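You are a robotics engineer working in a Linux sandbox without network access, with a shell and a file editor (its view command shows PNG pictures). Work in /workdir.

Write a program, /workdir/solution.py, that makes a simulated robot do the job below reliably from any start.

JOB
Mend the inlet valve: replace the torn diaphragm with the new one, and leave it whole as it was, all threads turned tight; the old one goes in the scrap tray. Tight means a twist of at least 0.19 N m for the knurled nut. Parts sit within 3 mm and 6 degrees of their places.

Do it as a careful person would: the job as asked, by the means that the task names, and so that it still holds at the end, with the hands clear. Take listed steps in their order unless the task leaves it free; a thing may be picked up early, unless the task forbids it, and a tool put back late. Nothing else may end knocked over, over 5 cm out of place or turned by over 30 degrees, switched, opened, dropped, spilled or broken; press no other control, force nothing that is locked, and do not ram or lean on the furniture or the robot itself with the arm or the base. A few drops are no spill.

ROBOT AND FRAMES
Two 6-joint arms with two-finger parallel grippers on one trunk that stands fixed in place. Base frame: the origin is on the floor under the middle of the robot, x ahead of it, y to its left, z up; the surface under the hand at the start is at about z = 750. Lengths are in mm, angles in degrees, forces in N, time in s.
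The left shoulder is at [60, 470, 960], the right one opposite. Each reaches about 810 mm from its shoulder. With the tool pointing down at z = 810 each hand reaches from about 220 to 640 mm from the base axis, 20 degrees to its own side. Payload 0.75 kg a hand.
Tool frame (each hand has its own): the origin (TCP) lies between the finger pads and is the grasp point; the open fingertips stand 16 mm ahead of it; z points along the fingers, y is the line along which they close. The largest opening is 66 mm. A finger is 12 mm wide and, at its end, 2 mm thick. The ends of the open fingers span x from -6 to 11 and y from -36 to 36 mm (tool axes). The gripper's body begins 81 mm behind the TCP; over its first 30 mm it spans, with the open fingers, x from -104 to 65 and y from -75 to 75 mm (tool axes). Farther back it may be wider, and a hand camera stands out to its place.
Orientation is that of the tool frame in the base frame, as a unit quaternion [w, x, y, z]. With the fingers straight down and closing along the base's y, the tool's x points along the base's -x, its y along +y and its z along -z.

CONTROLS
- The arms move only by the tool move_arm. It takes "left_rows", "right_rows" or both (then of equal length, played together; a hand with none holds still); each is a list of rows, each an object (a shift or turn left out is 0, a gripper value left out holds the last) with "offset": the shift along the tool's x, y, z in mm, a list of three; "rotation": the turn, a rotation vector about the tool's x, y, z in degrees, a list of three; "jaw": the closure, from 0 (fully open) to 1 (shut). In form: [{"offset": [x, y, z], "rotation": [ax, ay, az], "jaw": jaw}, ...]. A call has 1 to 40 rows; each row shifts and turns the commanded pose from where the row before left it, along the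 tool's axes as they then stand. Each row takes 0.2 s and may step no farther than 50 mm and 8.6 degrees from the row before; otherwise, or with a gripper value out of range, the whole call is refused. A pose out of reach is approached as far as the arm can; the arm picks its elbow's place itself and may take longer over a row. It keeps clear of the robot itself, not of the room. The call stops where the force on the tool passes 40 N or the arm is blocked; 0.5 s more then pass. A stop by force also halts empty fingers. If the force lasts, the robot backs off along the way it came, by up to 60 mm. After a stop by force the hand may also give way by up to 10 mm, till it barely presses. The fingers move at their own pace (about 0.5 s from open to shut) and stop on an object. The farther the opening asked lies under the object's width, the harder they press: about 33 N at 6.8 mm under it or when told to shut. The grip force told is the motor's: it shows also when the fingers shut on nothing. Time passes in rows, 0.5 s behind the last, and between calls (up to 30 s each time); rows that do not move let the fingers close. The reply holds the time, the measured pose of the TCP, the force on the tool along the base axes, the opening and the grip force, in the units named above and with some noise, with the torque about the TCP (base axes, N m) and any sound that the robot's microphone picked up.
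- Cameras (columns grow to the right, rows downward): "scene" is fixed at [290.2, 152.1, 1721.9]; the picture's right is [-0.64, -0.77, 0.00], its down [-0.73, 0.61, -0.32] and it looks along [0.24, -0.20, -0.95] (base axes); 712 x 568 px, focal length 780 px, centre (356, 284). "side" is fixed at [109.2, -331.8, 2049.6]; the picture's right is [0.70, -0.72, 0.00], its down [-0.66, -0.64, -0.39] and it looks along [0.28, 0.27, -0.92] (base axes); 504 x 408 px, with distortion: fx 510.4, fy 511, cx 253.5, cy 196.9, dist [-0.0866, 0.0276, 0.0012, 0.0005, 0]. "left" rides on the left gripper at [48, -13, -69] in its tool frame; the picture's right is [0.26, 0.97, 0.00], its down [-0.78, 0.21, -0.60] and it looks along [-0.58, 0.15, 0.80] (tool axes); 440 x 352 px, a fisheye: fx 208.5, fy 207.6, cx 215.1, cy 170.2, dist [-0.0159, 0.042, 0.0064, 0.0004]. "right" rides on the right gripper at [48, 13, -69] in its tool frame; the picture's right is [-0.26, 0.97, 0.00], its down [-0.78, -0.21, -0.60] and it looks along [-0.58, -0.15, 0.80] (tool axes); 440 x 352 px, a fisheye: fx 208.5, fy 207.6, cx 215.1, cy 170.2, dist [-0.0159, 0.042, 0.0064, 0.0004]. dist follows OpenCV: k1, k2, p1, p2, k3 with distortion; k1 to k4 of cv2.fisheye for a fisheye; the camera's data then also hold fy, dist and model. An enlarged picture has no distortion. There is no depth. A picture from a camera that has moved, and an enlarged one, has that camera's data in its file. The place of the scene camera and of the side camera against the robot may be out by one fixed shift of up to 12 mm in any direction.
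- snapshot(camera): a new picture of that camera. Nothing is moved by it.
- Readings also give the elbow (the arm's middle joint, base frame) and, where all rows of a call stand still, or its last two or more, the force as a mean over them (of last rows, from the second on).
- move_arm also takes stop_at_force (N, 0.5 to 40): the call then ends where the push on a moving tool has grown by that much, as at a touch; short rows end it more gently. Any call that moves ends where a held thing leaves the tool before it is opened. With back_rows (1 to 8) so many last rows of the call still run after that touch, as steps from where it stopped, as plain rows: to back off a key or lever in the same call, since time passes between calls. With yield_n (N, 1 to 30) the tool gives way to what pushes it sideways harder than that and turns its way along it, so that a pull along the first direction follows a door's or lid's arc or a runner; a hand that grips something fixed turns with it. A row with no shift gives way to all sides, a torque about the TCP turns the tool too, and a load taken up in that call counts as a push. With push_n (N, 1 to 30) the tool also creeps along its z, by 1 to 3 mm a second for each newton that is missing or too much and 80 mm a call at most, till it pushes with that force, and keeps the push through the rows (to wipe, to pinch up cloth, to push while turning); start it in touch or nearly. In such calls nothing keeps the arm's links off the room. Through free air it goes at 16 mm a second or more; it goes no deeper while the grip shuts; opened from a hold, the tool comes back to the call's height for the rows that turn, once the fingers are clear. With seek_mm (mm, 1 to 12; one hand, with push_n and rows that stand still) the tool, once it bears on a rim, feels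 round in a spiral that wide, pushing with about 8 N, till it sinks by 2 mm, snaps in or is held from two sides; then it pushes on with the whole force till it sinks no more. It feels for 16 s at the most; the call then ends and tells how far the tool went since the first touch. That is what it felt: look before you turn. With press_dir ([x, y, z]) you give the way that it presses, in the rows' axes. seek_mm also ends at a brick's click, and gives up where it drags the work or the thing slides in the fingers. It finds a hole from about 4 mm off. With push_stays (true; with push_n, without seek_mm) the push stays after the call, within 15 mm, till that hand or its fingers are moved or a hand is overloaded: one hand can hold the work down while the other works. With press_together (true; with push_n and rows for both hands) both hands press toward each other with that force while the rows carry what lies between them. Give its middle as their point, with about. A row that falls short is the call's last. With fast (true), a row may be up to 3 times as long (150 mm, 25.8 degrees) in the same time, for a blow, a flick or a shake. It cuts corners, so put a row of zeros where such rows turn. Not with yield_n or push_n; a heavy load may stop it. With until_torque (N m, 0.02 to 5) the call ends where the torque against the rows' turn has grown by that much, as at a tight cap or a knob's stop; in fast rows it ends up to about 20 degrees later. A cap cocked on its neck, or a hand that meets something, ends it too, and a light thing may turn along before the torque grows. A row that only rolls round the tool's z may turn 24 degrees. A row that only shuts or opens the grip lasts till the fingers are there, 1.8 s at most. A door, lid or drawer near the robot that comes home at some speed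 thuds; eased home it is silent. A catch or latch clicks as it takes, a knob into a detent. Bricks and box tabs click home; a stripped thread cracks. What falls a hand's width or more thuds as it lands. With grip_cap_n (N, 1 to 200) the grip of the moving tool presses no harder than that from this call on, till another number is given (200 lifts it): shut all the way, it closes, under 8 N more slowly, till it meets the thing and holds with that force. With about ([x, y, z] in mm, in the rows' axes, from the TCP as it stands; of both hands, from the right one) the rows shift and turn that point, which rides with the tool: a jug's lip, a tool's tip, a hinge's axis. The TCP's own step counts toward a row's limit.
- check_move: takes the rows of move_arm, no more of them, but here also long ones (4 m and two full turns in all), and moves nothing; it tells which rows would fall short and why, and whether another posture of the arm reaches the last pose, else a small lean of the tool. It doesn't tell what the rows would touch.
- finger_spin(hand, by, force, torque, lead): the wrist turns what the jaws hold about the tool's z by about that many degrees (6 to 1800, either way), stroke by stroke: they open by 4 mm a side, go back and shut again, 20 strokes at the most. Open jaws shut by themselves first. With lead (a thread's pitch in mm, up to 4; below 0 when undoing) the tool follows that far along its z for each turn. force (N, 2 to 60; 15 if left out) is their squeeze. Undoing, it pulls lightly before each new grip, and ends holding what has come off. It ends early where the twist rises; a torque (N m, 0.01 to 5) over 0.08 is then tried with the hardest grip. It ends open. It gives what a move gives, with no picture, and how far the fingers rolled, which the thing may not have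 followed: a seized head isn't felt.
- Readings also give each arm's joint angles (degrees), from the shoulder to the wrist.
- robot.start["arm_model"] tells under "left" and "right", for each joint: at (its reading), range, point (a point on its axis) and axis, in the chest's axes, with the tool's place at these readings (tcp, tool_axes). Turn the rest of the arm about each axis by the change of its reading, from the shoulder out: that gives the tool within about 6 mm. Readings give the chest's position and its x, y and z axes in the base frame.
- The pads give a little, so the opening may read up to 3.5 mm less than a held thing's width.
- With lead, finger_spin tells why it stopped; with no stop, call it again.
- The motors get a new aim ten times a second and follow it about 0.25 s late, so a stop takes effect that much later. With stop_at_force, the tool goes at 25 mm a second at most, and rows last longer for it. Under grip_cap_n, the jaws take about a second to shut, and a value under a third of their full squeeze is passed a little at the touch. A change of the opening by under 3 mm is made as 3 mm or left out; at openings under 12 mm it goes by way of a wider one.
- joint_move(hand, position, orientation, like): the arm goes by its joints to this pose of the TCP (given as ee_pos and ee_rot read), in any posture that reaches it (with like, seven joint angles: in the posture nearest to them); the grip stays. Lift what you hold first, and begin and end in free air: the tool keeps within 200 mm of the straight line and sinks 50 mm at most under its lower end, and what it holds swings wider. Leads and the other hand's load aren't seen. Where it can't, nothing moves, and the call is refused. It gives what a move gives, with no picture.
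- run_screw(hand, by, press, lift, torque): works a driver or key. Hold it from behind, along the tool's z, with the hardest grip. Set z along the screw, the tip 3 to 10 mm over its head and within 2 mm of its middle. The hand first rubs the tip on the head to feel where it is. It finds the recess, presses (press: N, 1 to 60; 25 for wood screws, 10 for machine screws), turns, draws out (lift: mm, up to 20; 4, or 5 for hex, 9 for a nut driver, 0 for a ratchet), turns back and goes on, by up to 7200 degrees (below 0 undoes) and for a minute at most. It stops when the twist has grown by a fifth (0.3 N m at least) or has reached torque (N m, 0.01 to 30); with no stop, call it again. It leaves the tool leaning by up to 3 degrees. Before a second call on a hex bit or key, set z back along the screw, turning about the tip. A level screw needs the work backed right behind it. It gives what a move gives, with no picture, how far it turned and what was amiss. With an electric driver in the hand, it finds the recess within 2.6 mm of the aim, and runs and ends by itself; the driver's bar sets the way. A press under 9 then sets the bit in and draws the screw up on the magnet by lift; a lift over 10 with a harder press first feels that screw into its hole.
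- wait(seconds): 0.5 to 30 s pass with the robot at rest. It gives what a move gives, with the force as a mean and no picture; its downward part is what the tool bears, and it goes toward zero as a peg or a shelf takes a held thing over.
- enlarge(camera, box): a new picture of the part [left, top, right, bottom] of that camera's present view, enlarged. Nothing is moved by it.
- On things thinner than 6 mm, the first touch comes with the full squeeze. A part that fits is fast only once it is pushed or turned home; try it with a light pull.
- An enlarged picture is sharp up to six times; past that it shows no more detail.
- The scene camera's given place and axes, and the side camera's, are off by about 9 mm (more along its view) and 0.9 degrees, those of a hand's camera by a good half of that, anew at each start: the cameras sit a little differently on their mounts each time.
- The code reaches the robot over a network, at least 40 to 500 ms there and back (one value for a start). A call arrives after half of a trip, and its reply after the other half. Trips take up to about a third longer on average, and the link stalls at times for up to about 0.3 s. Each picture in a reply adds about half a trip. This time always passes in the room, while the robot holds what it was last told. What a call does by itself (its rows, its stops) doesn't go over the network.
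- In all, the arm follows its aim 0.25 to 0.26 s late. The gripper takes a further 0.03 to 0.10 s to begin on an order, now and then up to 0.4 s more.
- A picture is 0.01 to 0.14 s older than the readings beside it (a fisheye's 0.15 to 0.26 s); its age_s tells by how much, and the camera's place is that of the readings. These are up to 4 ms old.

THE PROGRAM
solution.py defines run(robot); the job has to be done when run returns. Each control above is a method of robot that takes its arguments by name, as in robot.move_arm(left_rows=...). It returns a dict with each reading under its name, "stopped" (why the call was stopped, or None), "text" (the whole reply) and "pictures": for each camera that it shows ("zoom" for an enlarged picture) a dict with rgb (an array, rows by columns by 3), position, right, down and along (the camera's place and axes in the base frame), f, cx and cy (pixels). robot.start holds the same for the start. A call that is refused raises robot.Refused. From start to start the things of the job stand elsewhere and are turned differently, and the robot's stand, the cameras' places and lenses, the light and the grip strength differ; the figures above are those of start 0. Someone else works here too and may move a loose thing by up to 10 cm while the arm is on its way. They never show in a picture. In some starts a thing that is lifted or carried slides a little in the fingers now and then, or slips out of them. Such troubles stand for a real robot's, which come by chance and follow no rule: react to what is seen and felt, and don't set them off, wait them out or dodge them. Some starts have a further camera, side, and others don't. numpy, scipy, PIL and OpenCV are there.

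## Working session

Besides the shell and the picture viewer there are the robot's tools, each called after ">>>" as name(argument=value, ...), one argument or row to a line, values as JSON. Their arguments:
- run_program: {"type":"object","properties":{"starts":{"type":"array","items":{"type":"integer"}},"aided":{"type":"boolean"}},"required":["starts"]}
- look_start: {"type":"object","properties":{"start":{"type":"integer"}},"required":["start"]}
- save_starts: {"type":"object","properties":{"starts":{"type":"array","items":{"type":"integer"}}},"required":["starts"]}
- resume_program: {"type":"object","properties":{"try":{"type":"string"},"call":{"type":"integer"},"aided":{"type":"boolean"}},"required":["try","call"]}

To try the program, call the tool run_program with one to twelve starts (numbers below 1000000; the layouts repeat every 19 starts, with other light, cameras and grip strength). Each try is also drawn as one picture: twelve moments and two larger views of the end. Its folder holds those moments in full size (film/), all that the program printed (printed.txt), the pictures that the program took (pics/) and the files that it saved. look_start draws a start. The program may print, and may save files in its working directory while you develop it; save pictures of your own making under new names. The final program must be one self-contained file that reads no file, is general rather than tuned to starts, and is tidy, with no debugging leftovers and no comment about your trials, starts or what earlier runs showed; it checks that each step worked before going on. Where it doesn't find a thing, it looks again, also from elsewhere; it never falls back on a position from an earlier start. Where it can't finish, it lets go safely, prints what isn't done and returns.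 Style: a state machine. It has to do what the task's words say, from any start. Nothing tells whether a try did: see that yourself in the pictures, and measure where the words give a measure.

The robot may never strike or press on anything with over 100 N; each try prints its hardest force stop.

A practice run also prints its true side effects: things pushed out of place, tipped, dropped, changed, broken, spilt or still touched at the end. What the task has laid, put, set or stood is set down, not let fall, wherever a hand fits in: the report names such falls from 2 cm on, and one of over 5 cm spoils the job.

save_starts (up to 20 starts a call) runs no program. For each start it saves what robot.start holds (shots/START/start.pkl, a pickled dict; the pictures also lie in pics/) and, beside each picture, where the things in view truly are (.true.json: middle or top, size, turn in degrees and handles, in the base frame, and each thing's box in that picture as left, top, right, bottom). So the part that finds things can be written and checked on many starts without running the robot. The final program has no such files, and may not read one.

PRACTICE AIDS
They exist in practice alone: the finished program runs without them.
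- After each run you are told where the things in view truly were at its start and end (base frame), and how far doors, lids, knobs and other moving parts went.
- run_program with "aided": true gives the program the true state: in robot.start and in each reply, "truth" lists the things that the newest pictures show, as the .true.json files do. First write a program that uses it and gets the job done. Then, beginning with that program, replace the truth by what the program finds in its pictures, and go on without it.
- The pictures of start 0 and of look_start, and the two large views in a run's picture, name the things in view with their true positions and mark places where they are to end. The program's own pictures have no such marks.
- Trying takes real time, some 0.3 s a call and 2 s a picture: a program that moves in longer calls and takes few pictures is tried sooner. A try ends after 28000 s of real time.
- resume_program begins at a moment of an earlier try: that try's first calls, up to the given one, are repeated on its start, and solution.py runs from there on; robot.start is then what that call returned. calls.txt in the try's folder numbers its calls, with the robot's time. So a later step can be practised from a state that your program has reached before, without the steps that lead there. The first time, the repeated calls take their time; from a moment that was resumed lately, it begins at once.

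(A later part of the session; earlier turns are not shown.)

>>> run_program(
  starts=[158,159,160,161,162,163,164,165,166,167,168,169],
)

```text
start 158: the program ran to its end; ended at 1246 s after 896 calls; force stops 0; side effects: none; picture: runs/064_start158/film.png
truly, at the start (base frame, mm): inlet valve body middle [491.0, -140.0, 816.0], turned -83.0 degrees; new diaphragm middle [421.0, -267.0, 770.0], turned -145.0 degrees; valve bonnet middle [491.0, -140.0, 832.0], turned -83.0 degrees; spacer ring middle [491.0, -140.0, 819.0], turned -83.0 degrees; solenoid coil middle [480.0, -141.0, 839.0], turned -83.0 degrees; yoke plate middle [491.0, -140.0, 857.0], turned -83.0 degrees; coil plug middle [456.0, -144.0, 842.0], turned -83.0 degrees; knurled nut middle [486.0, -102.0, 869.0], turned -83.0 degrees; knurled nut middle [496.0, -178.0, 869.0], turned -83.0 degrees; inlet scrap top [463.0, 113.0, 763.0], turned -96.0 degrees; scrap tray middle [463.0, 113.0, 770.0], turned -96.0 degrees; inlet valve parts board middle [498.0, -108.0, 754.0], turned -96.0 degrees
truly, at the end (base frame, mm): inlet valve body middle [486.0, -140.0, 816.0], turned -78.0 degrees; new diaphragm middle [486.0, -140.0, 800.0], turned -3.0 degrees; valve bonnet middle [487.0, -140.0, 832.0], turned -78.0 degrees; spacer ring middle [488.0, -140.0, 819.0], turned -78.0 degrees; solenoid coil middle [475.0, -143.0, 839.0], turned -78.0 degrees; yoke plate middle [487.0, -140.0, 857.0], turned -78.0 degrees; coil plug middle [452.0, -147.0, 842.0], turned -78.0 degrees; knurled nut middle [478.0, -103.0, 869.0], turned 74.0 degrees; knurled nut middle [494.0, -177.0, 869.0], turned 163.0 degrees; torn diaphragm middle [466.0, 113.0, 774.0], turned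 -95.0 degrees; inlet scrap top [464.0, 113.0, 763.0], turned -96.0 degrees; teal napkin middle [619.0, -556.0, 769.0], its own corners [[691.0, -564.0, 752.0], [665.0, -637.0, 751.0], [624.0, -586.0, 799.0], [642.0, -472.0, 751.0]], 26% lying open; scrap tray middle [464.0, 113.0, 770.0], turned -96.0 degrees; inlet valve parts board middle [499.0, -107.0, 754.0], turned -96.0 degrees; green shorts middle [702.0, 428.0, 781.0], its own corners (two of the hem, then the upper outer ends) [[743.0, 475.0, 751.0], [636.0, 455.0, 751.0], [624.0, 444.0, 784.0], [699.0, 534.0, 752.0]], the middle of its top edge [622.0, 394.0, 807.0], 22% lying open
take_off_nuts: something has slipped out of the right hand @207
take_off_nuts: something has slipped out of the right hand @233
The valve is mended, its nuts took 0.39 and 0.42 N m, and the torn diaphragm lies in the scrap tray. @896

start 159: the program ran to its end; ended at 1356 s after 935 calls; force stops 0; side effects: none; picture: runs/064_start159/film.png
truly, at the start (base frame, mm): inlet valve body middle [457.0, 55.0, 816.0], turned -91.0 degrees; new diaphragm middle [411.0, -187.0, 770.0], turned 10.0 degrees; valve bonnet middle [457.0, 55.0, 832.0], turned -91.0 degrees; spacer ring middle [457.0, 55.0, 819.0], turned -91.0 degrees; solenoid coil middle [446.0, 55.0, 839.0], turned -91.0 degrees; yoke plate middle [457.0, 55.0, 857.0], turned -91.0 degrees; coil plug middle [422.0, 56.0, 842.0], turned -91.0 degrees; knurled nut middle [458.0, 93.0, 869.0], turned -91.0 degrees; knurled nut middle [457.0, 17.0, 869.0], turned -91.0 degrees; inlet scrap top [423.0, 244.0, 763.0], turned -93.0 degrees; scrap tray middle [423.0, 244.0, 770.0], turned -93.0 degrees; inlet valve parts board middle [470.0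, 25.0, 754.0], turned -93.0 degrees
truly, at the end (base frame, mm): inlet valve body middle [440.0, 81.0, 816.0], turned -96.0 degrees; new diaphragm middle [440.0, 81.0, 800.0], turned -9.0 degrees; valve bonnet middle [440.0, 81.0, 832.0], turned -96.0 degrees; spacer ring middle [440.0, 81.0, 819.0], turned -96.0 degrees; solenoid coil middle [429.0, 81.0, 839.0], turned -97.0 degrees; yoke plate middle [440.0, 81.0, 861.0], turned -96.0 degrees; coil plug middle [405.0, 84.0, 842.0], turned -97.0 degrees; knurled nut middle [444.0, 119.0, 868.0], turned 91.0 degrees; knurled nut middle [534.0, 384.0, 757.0], turned 35.0 degrees; torn diaphragm middle [424.0, 244.0, 774.0], turned -4.0 degrees; inlet scrap top [423.0, 244.0, 763.0], turned -93.0 degrees; scrap tray middle [423.0, 244.0, 770.0], turned -93.0 degrees; teal napkin middle [619.0, -456.0, 769.0], its own corners [[691.0, -464.0, 752.0], [665.0, -537.0, 751.0], [624.0, -486.0, 799.0], [642.0, -372.0, 751.0]], 26% lying open; green shorts middle [702.0, 528.0, 781.0], its own corners (two of the hem, then the upper outer ends) [[743.0, 575.0, 751.0], [636.0, 555.0, 751.0], [624.0, 544.0, 784.0], [699.0, 634.0, 752.0]], the middle of its top edge [622.0, 494.0, 807.0], 22% lying open
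run_nuts_down: something has slipped out of the left hand @817
run_nuts_down: something has slipped out of the left hand @833
run_nuts_down: something has slipped out of the left hand @849
run_nuts_down: something has slipped out of the left hand @864
run_nuts_down: something has slipped out of the left hand @880
run_nuts_down: something has slipped out of the left hand @896
run_nuts_down: something has slipped out of the left hand @914
run_nuts_down: something has slipped out of the left hand @929
Not done: the nuts are not tightened; run_nuts_down was given up. @935

start 160: the program ran to its end; ended at 1390 s after 954 calls; force stops 0; side effects: none; picture: runs/064_start160/film.png
truly, at the start (base frame, mm): inlet valve body middle [567.0, -200.0, 816.0], turned -128.0 degrees; new diaphragm middle [435.0, -279.0, 767.0], turned -160.0 degrees; valve bonnet middle [567.0, -200.0, 832.0], turned -128.0 degrees; spacer ring middle [567.0, -200.0, 819.0], turned -128.0 degrees; solenoid coil middle [558.0, -193.0, 839.0], turned -128.0 degrees; yoke plate middle [567.0, -200.0, 857.0], turned -128.0 degrees; coil plug middle [539.0, -178.0, 842.0], turned -128.0 degrees; knurled nut middle [590.0, -170.0, 869.0], turned -128.0 degrees; knurled nut middle [544.0, -230.0, 869.0], turned -128.0 degrees; inlet scrap top [500.0, 85.0, 763.0], turned -90.0 degrees; scrap tray middle [500.0, 85.0, 770.0], turned -90.0 degrees; inlet valve parts board middle [560.0, -130.0, 754.0], turned -90.0 degrees
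truly, at the end (base frame, mm): inlet valve body middle [563.0, -199.0, 816.0], turned -128.0 degrees; new diaphragm middle [563.0, -199.0, 800.0], turned -127.0 degrees; valve bonnet middle [563.0, -200.0, 832.0], turned -128.0 degrees; spacer ring middle [564.0, -200.0, 819.0], turned -128.0 degrees; solenoid coil middle [555.0, -193.0, 839.0], turned -128.0 degrees; yoke plate middle [564.0, -200.0, 857.0], turned -128.0 degrees; coil plug middle [536.0, -178.0, 842.0], turned -128.0 degrees; knurled nut middle [586.0, -169.0, 869.0], turned 137.0 degrees; knurled nut middle [540.0, -229.0, 869.0], turned 106.0 degrees; torn diaphragm middle [500.0, 86.0, 774.0], turned -95.0 degrees; inlet scrap top [500.0, 84.0, 763.0], turned -90.0 degrees
The valve is mended, its nuts took 0.34 and 0.45 N m, and the torn diaphragm lies in the scrap tray. @954

start 161: the program ran to its end; ended at 1313 s after 941 calls; force stops 0; side effects: none; picture: runs/064_start161/film.png
truly, at the start (base frame, mm): inlet valve body middle [469.0, 47.0, 816.0], turned -75.0 degrees; new diaphragm middle [482.0, -122.0, 770.0], turned -99.0 degrees; valve bonnet middle [469.0, 47.0, 832.0], turned -75.0 degrees; spacer ring middle [469.0, 47.0, 819.0], turned -75.0 degrees; solenoid coil middle [458.0, 44.0, 839.0], turned -75.0 degrees; yoke plate middle [469.0, 47.0, 857.0], turned -75.0 degrees; coil plug middle [435.0, 38.0, 842.0], turned -75.0 degrees; knurled nut middle [459.0, 84.0, 869.0], turned -75.0 degrees; knurled nut middle [479.0, 11.0, 869.0], turned -75.0 degrees; inlet scrap top [459.0, 272.0, 763.0], turned -96.0 degrees; scrap tray middle [459.0, 272.0, 770.0], turned -96.0 degrees; inlet valve parts board middle [498.0, 52.0, 754.0],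 turned -96.0 degrees
truly, at the end (base frame, mm): inlet valve body middle [463.0, 49.0, 816.0], turned -75.0 degrees; new diaphragm middle [463.0, 49.0, 800.0], turned -98.0 degrees; valve bonnet middle [464.0, 49.0, 832.0], turned -75.0 degrees; spacer ring middle [463.0, 50.0, 819.0], turned -75.0 degrees; solenoid coil middle [453.0, 46.0, 839.0], turned -75.0 degrees; yoke plate middle [464.0, 49.0, 857.0], turned -75.0 degrees; coil plug middle [431.0, 40.0, 842.0], turned -75.0 degrees; knurled nut middle [453.0, 86.0, 869.0], turned -180.0 degrees; knurled nut middle [473.0, 12.0, 869.0], turned -176.0 degrees; torn diaphragm middle [458.0, 275.0, 774.0], turned -6.0 degrees; inlet scrap top [459.0, 273.0, 763.0], turned -96.0 degrees; scrap tray middle [459.0, 273.0, 770.0], turned -96.0 degrees; teal napkin middle [619.0, -406.0, 769.0], its own corners [[691.0, -414.0, 752.0], [665.0, -487.0, 751.0], [624.0, -436.0, 799.0], [642.0, -322.0, 751.0]], 26% lying open
The valve is mended, its nuts took 0.41 and 0.35 N m, and the torn diaphragm lies in the scrap tray. @941

start 162: the program ran to its end; ended at 1688 s after 998 calls; force stops 0; side effects: none; picture: runs/064_start162/film.png
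truly, at the start (base frame, mm): inlet valve body middle [438.0, -17.0, 816.0], turned -96.0 degrees; new diaphragm middle [453.0, -206.0, 770.0], turned 138.0 degrees; valve bonnet middle [438.0, -17.0, 832.0], turned -96.0 degrees; spacer ring middle [438.0, -17.0, 819.0], turned -96.0 degrees; solenoid coil middle [427.0, -16.0, 839.0], turned -96.0 degrees; yoke plate middle [438.0, -17.0, 857.0], turned -96.0 degrees; coil plug middle [404.0, -13.0, 842.0], turned -96.0 degrees; knurled nut middle [442.0, 21.0, 869.0], turned -96.0 degrees; knurled nut middle [434.0, -55.0, 869.0], turned -96.0 degrees; inlet scrap top [417.0, 146.0, 763.0], turned -92.0 degrees; scrap tray middle [417.0, 146.0, 770.0], turned -92.0 degrees; inlet valve parts board middle [471.0, -71.0, 754.0], turned -92.0 degrees
truly, at the end (base frame, mm): inlet valve body middle [434.0, -19.0, 816.0], turned -97.0 degrees; new diaphragm middle [434.0, -19.0, 800.0], turned -153.0 degrees; valve bonnet middle [435.0, -19.0, 832.0], turned -97.0 degrees; spacer ring middle [435.0, -19.0, 819.0], turned -97.0 degrees; solenoid coil middle [423.0, -18.0, 839.0], turned -97.0 degrees; yoke plate middle [435.0, -19.0, 857.0], turned -97.0 degrees; coil plug middle [400.0, -15.0, 842.0], turned -97.0 degrees; knurled nut middle [439.0, 19.0, 869.0], turned 165.0 degrees; knurled nut middle [429.0, -57.0, 869.0], turned 151.0 degrees; torn diaphragm middle [417.0, 146.0, 774.0], turned -32.0 degrees; inlet scrap top [417.0, 146.0, 763.0], turned -92.0 degrees; teal napkin middle [620.0, -505.0, 769.0], its own corners [[691.0, -513.0, 752.0], [665.0, -587.0, 751.0], [624.0, -536.0, 799.0], [642.0, -422.0, 751.0]], 26% lying open; scrap tray middle [417.0, 146.0, 770.0], turned -92.0 degrees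; green shorts middle [702.0, 479.0, 781.0], its own corners (two of the hem, then the upper outer ends) [[742.0, 525.0, 751.0], [636.0, 506.0, 751.0], [624.0, 494.0, 784.0], [699.0, 584.0, 752.0]], the middle of its top edge [622.0, 444.0, 807.0], 22% lying open
strip: something has slipped out of the right hand @342
run_nuts_down: something has slipped out of the right hand @659
The valve is mended, its nuts took 0.26 and 0.28 N m, and the torn diaphragm lies in the scrap tray. @998

start 163: the program ran to its end; ended at 1384 s after 986 calls; force stops 0; side effects: none; picture: runs/064_start163/film.png
truly, at the start (base frame, mm): inlet valve body middle [476.0, 47.0, 816.0], turned -102.0 degrees; new diaphragm middle [421.0, -160.0, 770.0], turned -118.0 degrees; valve bonnet middle [476.0, 47.0, 832.0], turned -102.0 degrees; spacer ring middle [476.0, 47.0, 819.0], turned -102.0 degrees; solenoid coil middle [465.0, 49.0, 839.0], turned -102.0 degrees; yoke plate middle [476.0, 47.0, 857.0], turned -102.0 degrees; coil plug middle [442.0, 54.0, 842.0], turned -102.0 degrees; knurled nut middle [484.0, 84.0, 869.0], turned -102.0 degrees; knurled nut middle [469.0, 10.0, 869.0], turned -102.0 degrees; inlet scrap top [428.0, 200.0, 763.0], turned -87.0 degrees; scrap tray middle [428.0, 200.0, 770.0], turned -87.0 degrees; inlet valve parts board middle [500.0, -11.0, 754.0], turned -87.0 degrees
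truly, at the end (base frame, mm): inlet valve body middle [476.0, 48.0, 816.0], turned -99.0 degrees; new diaphragm middle [476.0, 47.0, 800.0], turned -144.0 degrees; valve bonnet middle [476.0, 48.0, 832.0], turned -99.0 degrees; spacer ring middle [477.0, 48.0, 819.0], turned -99.0 degrees; solenoid coil middle [465.0, 50.0, 839.0], turned -100.0 degrees; yoke plate middle [476.0, 47.0, 857.0], turned -100.0 degrees; coil plug middle [442.0, 54.0, 842.0], turned -100.0 degrees; knurled nut middle [482.0, 85.0, 869.0], turned 177.0 degrees; knurled nut middle [469.0, 10.0, 869.0], turned 144.0 degrees; inlet scrap top [428.0, 206.0, 763.0], turned -89.0 degrees; scrap tray middle [428.0, 206.0, 770.0], turned -89.0 degrees; teal napkin middle [620.0, -455.0, 769.0], its own corners [[691.0, -463.0, 752.0], [665.0, -537.0, 751.0], [624.0, -486.0, 799.0], [642.0, -372.0, 751.0]], 26% lying open; green shorts middle [702.0, 529.0, 781.0], its own corners (two of the hem, then the upper outer ends) [[742.0, 575.0, 751.0], [636.0, 556.0, 751.0], [624.0, 544.0, 784.0], [699.0, 634.0, 752.0]], the middle of its top edge [622.0, 494.0, 807.0], 22% lying open
The valve is mended, its nuts took 0.32 and 0.35 N m, and the torn diaphragm lies in the scrap tray. @986

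start 164: the program ran to its end; ended at 1355 s after 948 calls; force stops 0; side effects: none; picture: runs/064_start164/film.png
truly, at the start (base frame, mm): inlet valve body middle [479.0, -56.0, 816.0], turned -72.0 degrees; new diaphragm middle [500.0, -266.0, 770.0], turned 40.0 degrees; valve bonnet middle [479.0, -56.0, 832.0], turned -72.0 degrees; spacer ring middle [479.0, -56.0, 819.0], turned -72.0 degrees; solenoid coil middle [468.0, -60.0, 839.0], turned -72.0 degrees; yoke plate middle [479.0, -56.0, 857.0], turned -72.0 degrees; coil plug middle [445.0, -67.0, 842.0], turned -72.0 degrees; knurled nut middle [467.0, -20.0, 869.0], turned -72.0 degrees; knurled nut middle [490.0, -93.0, 869.0], turned -72.0 degrees; inlet scrap top [401.0, 183.0, 763.0], turned -83.0 degrees; scrap tray middle [401.0, 183.0, 770.0], turned -83.0 degrees; inlet valve parts board middle [487.0, -23.0, 754.0], turned -83.0 degrees
truly, at the end (base frame, mm): inlet valve body middle [479.0, -57.0, 816.0], turned -74.0 degrees; new diaphragm middle [479.0, -57.0, 800.0], turned 136.0 degrees; valve bonnet middle [478.0, -57.0, 832.0], turned -74.0 degrees; spacer ring middle [478.0, -56.0, 819.0], turned -74.0 degrees; solenoid coil middle [467.0, -60.0, 839.0], turned -74.0 degrees; yoke plate middle [478.0, -57.0, 857.0], turned -74.0 degrees; coil plug middle [444.0, -66.0, 842.0], turned -74.0 degrees; knurled nut middle [468.0, -21.0, 869.0], turned -156.0 degrees; knurled nut middle [489.0, -94.0, 869.0], turned 168.0 degrees; torn diaphragm middle [400.0, 183.0, 774.0], turned -83.0 degrees; inlet scrap top [401.0, 183.0, 763.0], turned -83.0 degrees; scrap tray middle [401.0, 183.0, 770.0], turned -83.0 degrees; teal napkin middle [619.0,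 -506.0, 769.0], its own corners [[691.0, -514.0, 752.0], [665.0, -587.0, 751.0], [624.0, -536.0, 799.0], [642.0, -422.0, 751.0]], 26% lying open; green shorts middle [702.0, 478.0, 781.0], its own corners (two of the hem, then the upper outer ends) [[743.0, 525.0, 751.0], [636.0, 505.0, 751.0], [624.0, 494.0, 784.0], [699.0, 584.0, 752.0]], the middle of its top edge [622.0, 444.0, 807.0], 22% lying open
The valve is mended, its nuts took 0.28 and 0.35 N m, and the torn diaphragm lies in the scrap tray. @948

start 165: the program ran to its end; ended at 1265 s after 952 calls; force stops 0; side effects: none; picture: runs/064_start165/film.png
truly, at the start (base frame, mm): inlet valve body middle [492.0, -106.0, 816.0], turned -116.0 degrees; new diaphragm middle [487.0, -376.0, 770.0], turned 169.0 degrees; valve bonnet middle [492.0, -106.0, 832.0], turned -116.0 degrees; spacer ring middle [492.0, -106.0, 819.0], turned -116.0 degrees; solenoid coil middle [481.0, -101.0, 839.0], turned -116.0 degrees; yoke plate middle [492.0, -106.0, 857.0], turned -116.0 degrees; coil plug middle [460.0, -90.0, 842.0], turned -116.0 degrees; knurled nut middle [508.0, -72.0, 869.0], turned -116.0 degrees; knurled nut middle [475.0, -140.0, 869.0], turned -116.0 degrees; inlet scrap top [448.0, 85.0, 763.0], turned -90.0 degrees; scrap tray middle [448.0, 85.0, 770.0], turned -90.0 degrees; inlet valve parts board middle [507.0, -130.0, 754.0], turned -90.0 degrees
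truly, at the end (base frame, mm): inlet valve body middle [492.0, -109.0, 816.0], turned -118.0 degrees; new diaphragm middle [492.0, -108.0, 800.0], turned -113.0 degrees; valve bonnet middle [492.0, -108.0, 832.0], turned -118.0 degrees; spacer ring middle [492.0, -108.0, 819.0], turned -118.0 degrees; solenoid coil middle [482.0, -102.0, 839.0], turned -118.0 degrees; yoke plate middle [492.0, -108.0, 857.0], turned -118.0 degrees; coil plug middle [461.0, -91.0, 842.0], turned -118.0 degrees; knurled nut middle [510.0, -75.0, 869.0], turned 137.0 degrees; knurled nut middle [475.0, -142.0, 869.0], turned 122.0 degrees; torn diaphragm middle [446.0, 85.0, 774.0], turned -121.0 degrees; inlet scrap top [447.0, 85.0, 763.0], turned -90.0 degrees; teal napkin middle [619.0, -606.0, 769.0], its own corners [[691.0, -614.0, 752.0], [665.0, -687.0, 751.0], [624.0, -636.0, 799.0], [642.0, -522.0, 751.0]], 26% lying open; inlet valve parts board middle [506.0, -131.0, 754.0], turned -90.0 degrees; scrap tray middle [447.0, 85.0, 770.0], turned -90.0 degrees; green shorts middle [702.0, 378.0, 781.0], its own corners (two of the hem, then the upper outer ends) [[743.0, 425.0, 751.0], [636.0, 405.0, 751.0], [624.0, 394.0, 784.0], [699.0, 484.0, 752.0]], the middle of its top edge [622.0, 344.0, 807.0], 22% lying open
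The valve is mended, its nuts took 0.45 and 0.36 N m, and the torn diaphragm lies in the scrap tray. @952

start 166: the program ran to its end; ended at 824 s after 464 calls; force stops 2, the hardest at 40 N; side effects: none; picture: runs/064_start166/film.png
truly, at the start (base frame, mm): inlet valve body middle [501.0, -84.0, 816.0], turned -128.0 degrees; new diaphragm middle [466.0, -266.0, 770.0], turned -45.0 degrees; valve bonnet middle [501.0, -84.0, 832.0], turned -128.0 degrees; solenoid coil middle [492.0, -77.0, 839.0], turned -128.0 degrees; yoke plate middle [501.0, -84.0, 857.0], turned -128.0 degrees; coil plug middle [474.0, -62.0, 842.0], turned -128.0 degrees; knurled nut middle [525.0, -54.0, 869.0], turned -128.0 degrees; knurled nut middle [478.0, -114.0, 869.0], turned -128.0 degrees; inlet scrap top [452.0, 174.0, 763.0], turned -90.0 degrees; scrap tray middle [452.0, 174.0, 770.0], turned -90.0 degrees; inlet valve parts board middle [511.0, -41.0, 754.0], turned -90.0 degrees; teal napkin middle [620.0, -505.0, 769.0], its own corners [[691.0, -513.0, 752.0], [665.0, -587.0, 751.0], [624.0, -536.0, 799.0], [642.0, -422.0, 751.0]], 26% lying open
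truly, at the end (base frame, mm): inlet valve body middle [470.0, -130.0, 816.0], turned -127.0 degrees; new diaphragm middle [467.0, -267.0, 770.0], turned -45.0 degrees; valve bonnet middle [470.0, -130.0, 832.0], turned -127.0 degrees; spacer ring middle [470.0, -130.0, 819.0], turned -127.0 degrees; solenoid coil middle [461.0, -123.0, 839.0], turned -127.0 degrees; yoke plate middle [471.0, -130.0, 858.0], turned -127.0 degrees; coil plug middle [443.0, -109.0, 842.0], turned -127.0 degrees; knurled nut middle [354.0, -325.0, 757.0], turned -29.0 degrees; knurled nut middle [447.0, -160.0, 875.0], turned 116.0 degrees; inlet scrap top [452.0, 173.0, 763.0], turned -90.0 degrees; scrap tray middle [452.0, 173.0, 770.0], turned -90.0 degrees; teal napkin middle [620.0, -505.0, 769.0], its own corners [[691.0, -513.0, 752.0], [665.0, -587.0, 751.0], [624.0, -536.0, 799.0], [642.0, -422.0, 751.0]], 26% lying open; green shorts middle [702.0, 479.0, 781.0], its own corners (two of the hem, then the upper outer ends) [[742.0, 525.0, 751.0], [636.0, 506.0, 751.0], [624.0, 494.0, 784.0], [699.0, 584.0, 752.0]], the middle of its top edge [622.0, 444.0, 807.0], 22% lying open
take_off_nuts: the knurled nut has slipped out of the fingers @322
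recover: something has slipped out of the right hand @323
take_off_nuts: the hand does not get down to the valve @352
take_off_nuts: the hand does not get down to the valve @373
take_off_nuts: the hand does not get down to the valve @394
take_off_nuts: the hand does not get down to the valve @415
take_off_nuts: the hand does not get down to the valve @437
take_off_nuts: the hand does not get down to the valve @458
Not done: the new diaphragm is not fitted; the bonnet is not fitted; the spacer ring is not fitted; the coil is not fitted; the yoke is not fitted; the nuts are not tightened; the torn diaphragm is not in the scrap tray; take_off_nuts was given up. @464

start 167: the program ran to its end; ended at 1291 s after 944 calls; force stops 0; side effects: none; picture: runs/064_start167/film.png
truly, at the start (base frame, mm): inlet valve body middle [437.0, -82.0, 816.0], turned -88.0 degrees; new diaphragm middle [426.0, -198.0, 770.0], turned -97.0 degrees; valve bonnet middle [437.0, -82.0, 832.0], turned -88.0 degrees; spacer ring middle [437.0, -82.0, 819.0], turned -88.0 degrees; solenoid coil middle [426.0, -82.0, 839.0], turned -88.0 degrees; yoke plate middle [437.0, -82.0, 857.0], turned -88.0 degrees; coil plug middle [402.0, -83.0, 842.0], turned -88.0 degrees; knurled nut middle [436.0, -44.0, 869.0], turned -88.0 degrees; knurled nut middle [438.0, -120.0, 869.0], turned -88.0 degrees; inlet scrap top [412.0, 194.0, 763.0], turned -92.0 degrees; scrap tray middle [412.0, 194.0, 770.0], turned -92.0 degrees; inlet valve parts board middle [466.0, -23.0, 754.0], turned -92.0 degrees
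truly, at the end (base frame, mm): inlet valve body middle [441.0, -84.0, 816.0], turned -92.0 degrees; new diaphragm middle [441.0, -84.0, 800.0], turned 1.0 degrees; valve bonnet middle [441.0, -85.0, 832.0], turned -92.0 degrees; spacer ring middle [442.0, -85.0, 819.0], turned -89.0 degrees; solenoid coil middle [430.0, -85.0, 839.0], turned -92.0 degrees; yoke plate middle [441.0, -85.0, 857.0], turned -92.0 degrees; coil plug middle [406.0, -84.0, 842.0], turned -92.0 degrees; knurled nut middle [442.0, -46.0, 869.0], turned 101.0 degrees; knurled nut middle [439.0, -122.0, 869.0], turned 142.0 degrees; torn diaphragm middle [412.0, 194.0, 774.0], turned -91.0 degrees; inlet scrap top [413.0, 194.0, 763.0], turned -92.0 degrees; scrap tray middle [413.0, 194.0, 770.0], turned -92.0 degrees; teal napkin middle [620.0, -505.0, 769.0], its own corners [[691.0, -513.0, 752.0], [665.0, -587.0, 751.0], [624.0, -536.0, 799.0], [642.0, -422.0, 751.0]], 26% lying open; green shorts middle [702.0, 479.0, 781.0], its own corners (two of the hem, then the upper outer ends) [[742.0, 525.0, 751.0], [636.0, 506.0, 751.0], [624.0, 494.0, 784.0], [699.0, 584.0, 752.0]], the middle of its top edge [622.0, 444.0, 807.0], 22% lying open
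scrap_old: the torn diaphragm is not where it was @884
The valve is mended, its nuts took 0.38 and 0.37 N m, and the torn diaphragm lies in the scrap tray. @944

start 168: the program ran to its end; ended at 1729 s after 956 calls; force stops 0; side effects: none; picture: runs/064_start168/film.png
truly, at the start (base frame, mm): inlet valve body middle [445.0, -32.0, 816.0], turned -76.0 degrees; new diaphragm middle [411.0, 134.0, 770.0], turned 66.0 degrees; valve bonnet middle [445.0, -32.0, 832.0], turned -76.0 degrees; spacer ring middle [445.0, -32.0, 819.0], turned -76.0 degrees; solenoid coil middle [433.0, -35.0, 839.0], turned -76.0 degrees; yoke plate middle [445.0, -32.0, 857.0], turned -76.0 degrees; coil plug middle [411.0, -40.0, 842.0], turned -76.0 degrees; knurled nut middle [435.0, 5.0, 869.0], turned -76.0 degrees; knurled nut middle [454.0, -69.0, 869.0], turned -76.0 degrees; inlet scrap top [408.0, 238.0, 763.0], turned -89.0 degrees; scrap tray middle [408.0, 238.0, 770.0], turned -89.0 degrees; inlet valve parts board middle [471.0, 24.0, 754.0], turned -89.0 degrees; inlet valve leaflet middle [750.0, 69.0, 883.0], turned -103.0 degrees
truly, at the end (base frame, mm): inlet valve body middle [445.0, -31.0, 816.0], turned -78.0 degrees; new diaphragm middle [444.0, -32.0, 800.0], turned 62.0 degrees; valve bonnet middle [445.0, -32.0, 832.0], turned -78.0 degrees; spacer ring middle [444.0, -33.0, 819.0], turned -78.0 degrees; solenoid coil middle [434.0, -35.0, 839.0], turned -78.0 degrees; yoke plate middle [445.0, -32.0, 857.0], turned -78.0 degrees; coil plug middle [411.0, -40.0, 842.0], turned -78.0 degrees; knurled nut middle [437.0, 6.0, 869.0], turned -178.0 degrees; knurled nut middle [452.0, -69.0, 869.0], turned 164.0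 degrees; torn diaphragm middle [406.0, 238.0, 774.0], turned -60.0 degrees; inlet scrap top [408.0, 237.0, 763.0], turned -89.0 degrees; scrap tray middle [408.0, 237.0, 770.0], turned -89.0 degrees; teal napkin middle [619.0, -456.0, 769.0], its own corners [[691.0, -464.0, 752.0], [665.0, -537.0, 751.0], [624.0, -486.0, 799.0], [642.0, -372.0, 751.0]], 26% lying open; green shorts middle [702.0, 528.0, 781.0], its own corners (two of the hem, then the upper outer ends) [[743.0, 575.0, 751.0], [636.0, 555.0, 751.0], [624.0, 544.0, 784.0], [699.0, 634.0, 752.0]], the middle of its top edge [622.0, 494.0, 807.0], 22% lying open
The valve is mended, its nuts took 0.33 and 0.45 N m, and the torn diaphragm lies in the scrap tray. @956

start 169: the program ran to its end; ended at 1341 s after 931 calls; force stops 0; side effects: none; picture: runs/064_start169/film.png
truly, at the start (base frame, mm): inlet valve body middle [536.0, -127.0, 816.0], turned -114.0 degrees; new diaphragm middle [512.0, -299.0, 770.0], turned 35.0 degrees; valve bonnet middle [536.0, -127.0, 832.0], turned -114.0 degrees; spacer ring middle [536.0, -127.0, 819.0], turned -114.0 degrees; solenoid coil middle [526.0, -122.0, 839.0], turned -114.0 degrees; yoke plate middle [536.0, -127.0, 857.0], turned -114.0 degrees; coil plug middle [504.0, -113.0, 842.0], turned -114.0 degrees; knurled nut middle [552.0, -92.0, 869.0], turned -114.0 degrees; knurled nut middle [521.0, -162.0, 869.0], turned -114.0 degrees; inlet scrap top [453.0, 51.0, 763.0], turned -12.0 degrees; scrap tray middle [453.0, 51.0, 770.0], turned -12.0 degrees; inlet valve parts board middle [510.0, -80.0, 754.0], turned -90.0 degrees
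truly, at the end (base frame, mm): inlet valve body middle [534.0, -128.0, 816.0], turned -116.0 degrees; new diaphragm middle [534.0, -128.0, 800.0], turned 84.0 degrees; valve bonnet middle [535.0, -128.0, 832.0], turned -116.0 degrees; spacer ring middle [534.0, -128.0, 819.0], turned -116.0 degrees; solenoid coil middle [525.0, -123.0, 839.0], turned -116.0 degrees; yoke plate middle [534.0, -128.0, 857.0], turned -116.0 degrees; coil plug middle [503.0, -113.0, 842.0], turned -116.0 degrees; knurled nut middle [551.0, -94.0, 869.0], turned 137.0 degrees; knurled nut middle [517.0, -162.0, 869.0], turned 130.0 degrees; torn diaphragm middle [451.0, 51.0, 774.0], turned -101.0 degrees; inlet scrap top [453.0, 50.0, 763.0], turned -12.0 degrees; teal napkin middle [619.0, -556.0, 769.0], its own corners [[691.0, -564.0, 752.0], [665.0, -637.0, 751.0], [624.0, -586.0, 799.0], [642.0, -472.0, 751.0]], 26% lying open; green shorts middle [702.0, 428.0, 781.0], its own corners (two of the hem, then the upper outer ends) [[743.0, 475.0, 751.0], [636.0, 455.0, 751.0], [624.0, 444.0, 784.0], [699.0, 534.0, 752.0]], the middle of its top edge [622.0, 394.0, 807.0], 22% lying open
The valve is mended, its nuts took 0.29 and 0.40 N m, and the torn diaphragm lies in the scrap tray. @931
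```

```bash
cd /workdir; cat exp/tr.sh; exp/tr.sh 064_start159 795 866 | cut -c1-220
```

```text
#!/bin/bash
# tr.sh run from to : compact trace
awk -v a=$2 -v b=$3 '$1>=a && $1<=b' /workdir/runs/$1/trace.txt | grep -v "${4:-height\|jaw}" | sed 's/knurled //; s/  */ /g; s/\[ /[/; s/-0\.\([] ]\)/0\1/g; s/\([0-9]\)\.\([] ]\)/\1\2/g' | cut -c1-100 | awk '/ roll /{printf "%s/%s ", $3,$7; next}{print}'
 797 see#203 l valve 0.74 n342 [0 0.1 -0.2 0.2 0 0.1]
 797 see#204 l nut 0.38 n16 [0 0 -1.6 0 0 0 ]
 798 settle [-0.1 0 -0.5]
-159/0.02  805 see#205 l valve 0.65 n300 [0.1 0.2 0.3 0.2 0.3 -0.3]
 805 see#206 l valve 0.64 n299 [0.1 0.2 0.3 0.2 0.3 -0.3]
 805 see#207 l nut 0.28 n13 [0 0 -0.4 0 0 0 ]
 806 settle [-0.7 -0.2 0.1]
-157/0.37  813 see#208 l valve 0.45 n201 [-0.4 0 -0.4 0.2 0.1 0 ]
 813 see#209 l valve 0.45 n201 [-0.4 0 -0.4 0.3 0.1 0 ]
 813 see#210 l nut 0.36 n16 [0 0 -1.3 0 0 0 ]
 815 settle [0.1 -0.6 1 ]
 817 STOP stopped in row 7 (left hand): the held thing left the tool; the commanded pose is now the 
 817 PRINT run_nuts_down: something has slipped out of the left hand
 817 === STATE recover t 1177
 825 see#211 l valve 0.60 n232 [-1.1 -0.9 0.2 -0.3 0.5 -1.7]
 826 see#212 l valve 0.46 n206 [-1.1 0 0.2 0 -0.1 -0.1]
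 826 see#213 l valve 0.62 n274 [-1.1 -0.7 0.3 -0.2 0.4 -1.7]
 826 === STATE run_nuts_down t 1185
 826 RUN_DOWN left nut t 1185
 829 see#214 l valve 0.42 n201 [0 -0.1 -0.3 0.5 0.1 0 ]
 829 see#215 l valve 0.41 n200 [-0.1 0 -0.3 0.6 0.1 -0.1]
 829 see#216 l nut 0.27 n12 [0 0 -1.3 0 0 0 ]
 830 settle [-1 0.3 -0.8]
 831 settle [-0.5 -0.2 -0.9]
 833 STOP stopped in row 5 (left hand): the held thing left the tool; the commanded pose is now the 
 833 PRINT run_nuts_down: something has slipped out of the left hand
 833 === STATE recover t 1200
 841 see#217 l valve 0.60 n225 [-0.3 -0.8 -0.1 -0.6 0.4 -0.3]
 842 see#218 l valve 0.59 n263 [-0.2 -0.5 -0.1 -0.3 0.3 -0.1]
 842 see#219 l valve 0.60 n266 [-0.2 -0.5 0 -0.3 0.3 -0.2]
 842 === STATE run_nuts_down t 1209
 842 RUN_DOWN left nut t 1209
 845 see#220 l valve 0.42 n204 [-0.4 0.6 -0.7 0.3 0 -0.1]
 845 see#221 l valve 0.44 n217 [-0.4 0.7 -0.8 0.4 0.1 -0.2]
 845 see#222 l nut 0.30 n14 [0 0 -1.1 0 0 0 ]
 846 settle [0.7 -0.2 -0.1]
 847 settle [0.7 0.3 0.3]
 849 STOP stopped in row 14 (left hand): the held thing left the tool; the commanded pose is now the
 849 PRINT run_nuts_down: something has slipped out of the left hand
 849 === STATE recover t 1226
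 857 see#223 l valve 0.60 n229 [0.1 -0.6 0.5 -0.6 0.2 -0.2]
 857 === STATE run_nuts_down t 1236
 857 RUN_DOWN left nut t 1236
 860 see#224 l valve 0.43 n210 [-0.2 0.4 -0.4 0.3 0 -0.1]
 860 see#225 l valve 0.44 n215 [-0.2 0.5 -0.6 0.4 -0.1 -0.1]
 860 see#226 l nut 0.34 n15 [0 0 -0.5 0 0 0 ]
 861 settle [-0.4 1 -1.8]
 862 settle [0.4 0.5 0.1]
 864 STOP stopped in row 6 (left hand): the held thing left the tool; the commanded pose is now the 
 864 PRINT run_nuts_down: something has slipped out of the left hand
 864 === STATE recover t 1251
```

```bash
cd /workdir && awk '$1>=715 && $1<=818' runs/064_start159/trace.txt | sed 's/knurled //; s/  */ /g' | cut -c1-170
```

```text
 717 sink left 3.0 [-0.2 -0.2] F 6.5
 717 settle [0.2 0.2 1.3]
 719 jaw 46 46.1
 721 see#181 l valve 0.82 n277 [ 0.1 0.1 0.5 -0. 0.2 -0. ]
 722 see#182 l yoke 0.99 n243 [-0.4 -0.6 0.2 0.2 -0.2 -0.2]
 722 sits True [-0.4 -0.6 0.2 0.2 -0.2 -0.3]
 722 === STATE run_nuts_down t 1028
 722 PICK left nut t 1028
 727 see#183 l nut 0.92 n131 [-0.9 1.2 -0.2 0.2 -0. 0. ]
 729 see#184 l nut 0.89 n157 [-0.1 -0.4 -0.8 -0. -0. -0. ]
 730 settle [-0.8 0.4 0. ]
 731 jaw 0 24.1
 734 see#185 l nut@hand 0.70 n136 [-0.5 0.3 0.4 0. 0.1 -0. ]
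 734 see#186 l nut@hand 0.69 n132 [-0.3 -0.1 -0.5 -0. 1.6 0. ]
 734 see#187 l nut@hand 0.70 n134 [-0.3 -0.1 -0.5 -0. 1.4 0. ]
 734 INSERT left nut t 1045
 739 see#188 l valve 0.73 n331 [ 0.5 0.2 -0.4 0.2 -0.2 -0.1]
 740 settle [-0.8 1. -2.1]
 741 see#189 l valve 0.80 n361 [ 0. 0.3 -0.3 0.2 -0.1 0. ]
 742 see#190 l nut@hand 0.68 n136 [ 0.1 -0.1 -0. -0. -0.2 -0. ]
 742 see#191 l nut@hand 0.68 n133 [ 0.1 -0.1 -0.1 -0. -0.9 -0. ]
 742 see#192 l nut@hand 0.70 n138 [ 0.2 -0.1 -0. -0. -0.9 -0. ]
 743 poise [-0.1 0.4] up 5.2 elbow 67
 744 dip lag 0.9 F 4.7
 745 sink left 2.7 [0.4 0.6] F 8.7
 746 roll -159 lag -0.7 Mz 0.03 op 24.1
 748 jaw 38 38.2
 749 RUN_DOWN left nut t 1068
 751 see#193 l valve 0.75 n357 [ 0.2 0.3 0.2 0.1 -0.1 -0. ]
 751 see#194 l nut 0.51 n25 [-0.1 0.1 0.4 -0. -0. -0. ]
 751 height 5.5 count 5.1
 753 settle [ 0. 0.4 -0. ]
 754 jaw 0 23.8
 756 roll -159 lag -0.8 Mz 0.03 op 23.8
 758 jaw 38 37.8
 761 see#195 l valve 0.78 n358 [ 0.1 -0.3 -0.2 0.1 -0.1 0.1]
 761 see#196 l nut 0.55 n22 [-0.1 0. 0.7 -0. -0. -0. ]
 761 height 4.9 count 4.2
 764 settle [-0.6 0.4 0.3]
 765 jaw 0 23.8
 766 roll -160 lag -0.4 Mz -0.02 op 23.8
 768 jaw 38 37.8
 771 see#197 l valve 0.76 n349 [-0.2 0.7 -0.1 0.1 -0. -0.3]
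 771 see#198 l nut 0.43 n20 [ 0. -0.1 0.4 0. 0. 0. ]
 771 height None count 3.3
 773 settle [-0.3 0.1 0. ]
 774 jaw 0 24.1
 775 roll -159 lag -0.6 Mz 0.06 op 24.1
 777 jaw 38 38.2
 780 see#199 l valve 0.74 n339 [ 0. 0.3 0.1 0.1 -0.1 -0. ]
 780 see#200 l nut 0.52 n22 [-0. -0. 0.7 -0. -0. -0. ]
 780 height 3.2 count 2.4
 782 settle [-0.4 0.7 0.9]
 783 jaw 0 23.8
 784 roll -160 lag -0.3 Mz 0.01 op 23.8
 786 jaw 38 37.8
 789 see#201 l valve 0.78 n359 [-0.1 -0.3 -0.2 -0. -0.1 0.2]
 789 see#202 l nut 0.49 n21 [-0.1 0. 2.2 -0. -0. 0. ]
 789 height 3.8 count 1.6
 790 settle [ 0.5 -0.1 0.6]
 791 jaw 0 24.1
 792 roll -160 lag -0.4 Mz 0.01 op 24.1
 794 jaw 38 38.2
 797 see#203 l valve 0.74 n342 [-0. 0.1 -0.2 0.2 -0. 0.1]
 797 see#204 l nut 0.38 n16 [ 0. -0. -1.6 0. 0. -0. ]
 797 height None count 2.9
 798 settle [-0.1 -0. -0.5]
 799 jaw 0 24.1
 800 roll -159 lag -0.7 Mz 0.02 op 24.1
 802 jaw 38 38.2
 805 see#205 l valve 0.65 n300 [ 0.1 0.2 0.3 0.2 0.3 -0.3]
 805 see#206 l valve 0.64 n299 [ 0.1 0.2 0.3 0.2 0.3 -0.3]
 805 see#207 l nut 0.28 n13 [ 0. -0. -0.4 0. 0. 0. ]
 805 height None count 2.0
 806 settle [-0.7 -0.2 0.1]
 807 jaw 0 23.8
 808 roll -157 lag -2.6 Mz 0.37 op 24.1
 810 jaw 38 38.2
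 813 see#208 l valve 0.45 n201 [-0.4 0. -0.4 0.2 0.1 0. ]
 813 see#209 l valve 0.45 n201 [-0.4 0. -0.4 0.3 0.1 0. ]
 813 see#210 l nut 0.36 n16 [ 0. -0. -1.3 0. 0. -0. ]
 813 height None count 1.1
 815 settle [ 0.1 -0.6 1. ]
 816 jaw 0 23.8
 817 STOP stopped in row 7 (left hand): the held thing left the tool; the commanded pose is now the measured o
 817 PRINT run_nuts_down: something has slipped out of the left hand
 817 === STATE recover t 1177
```

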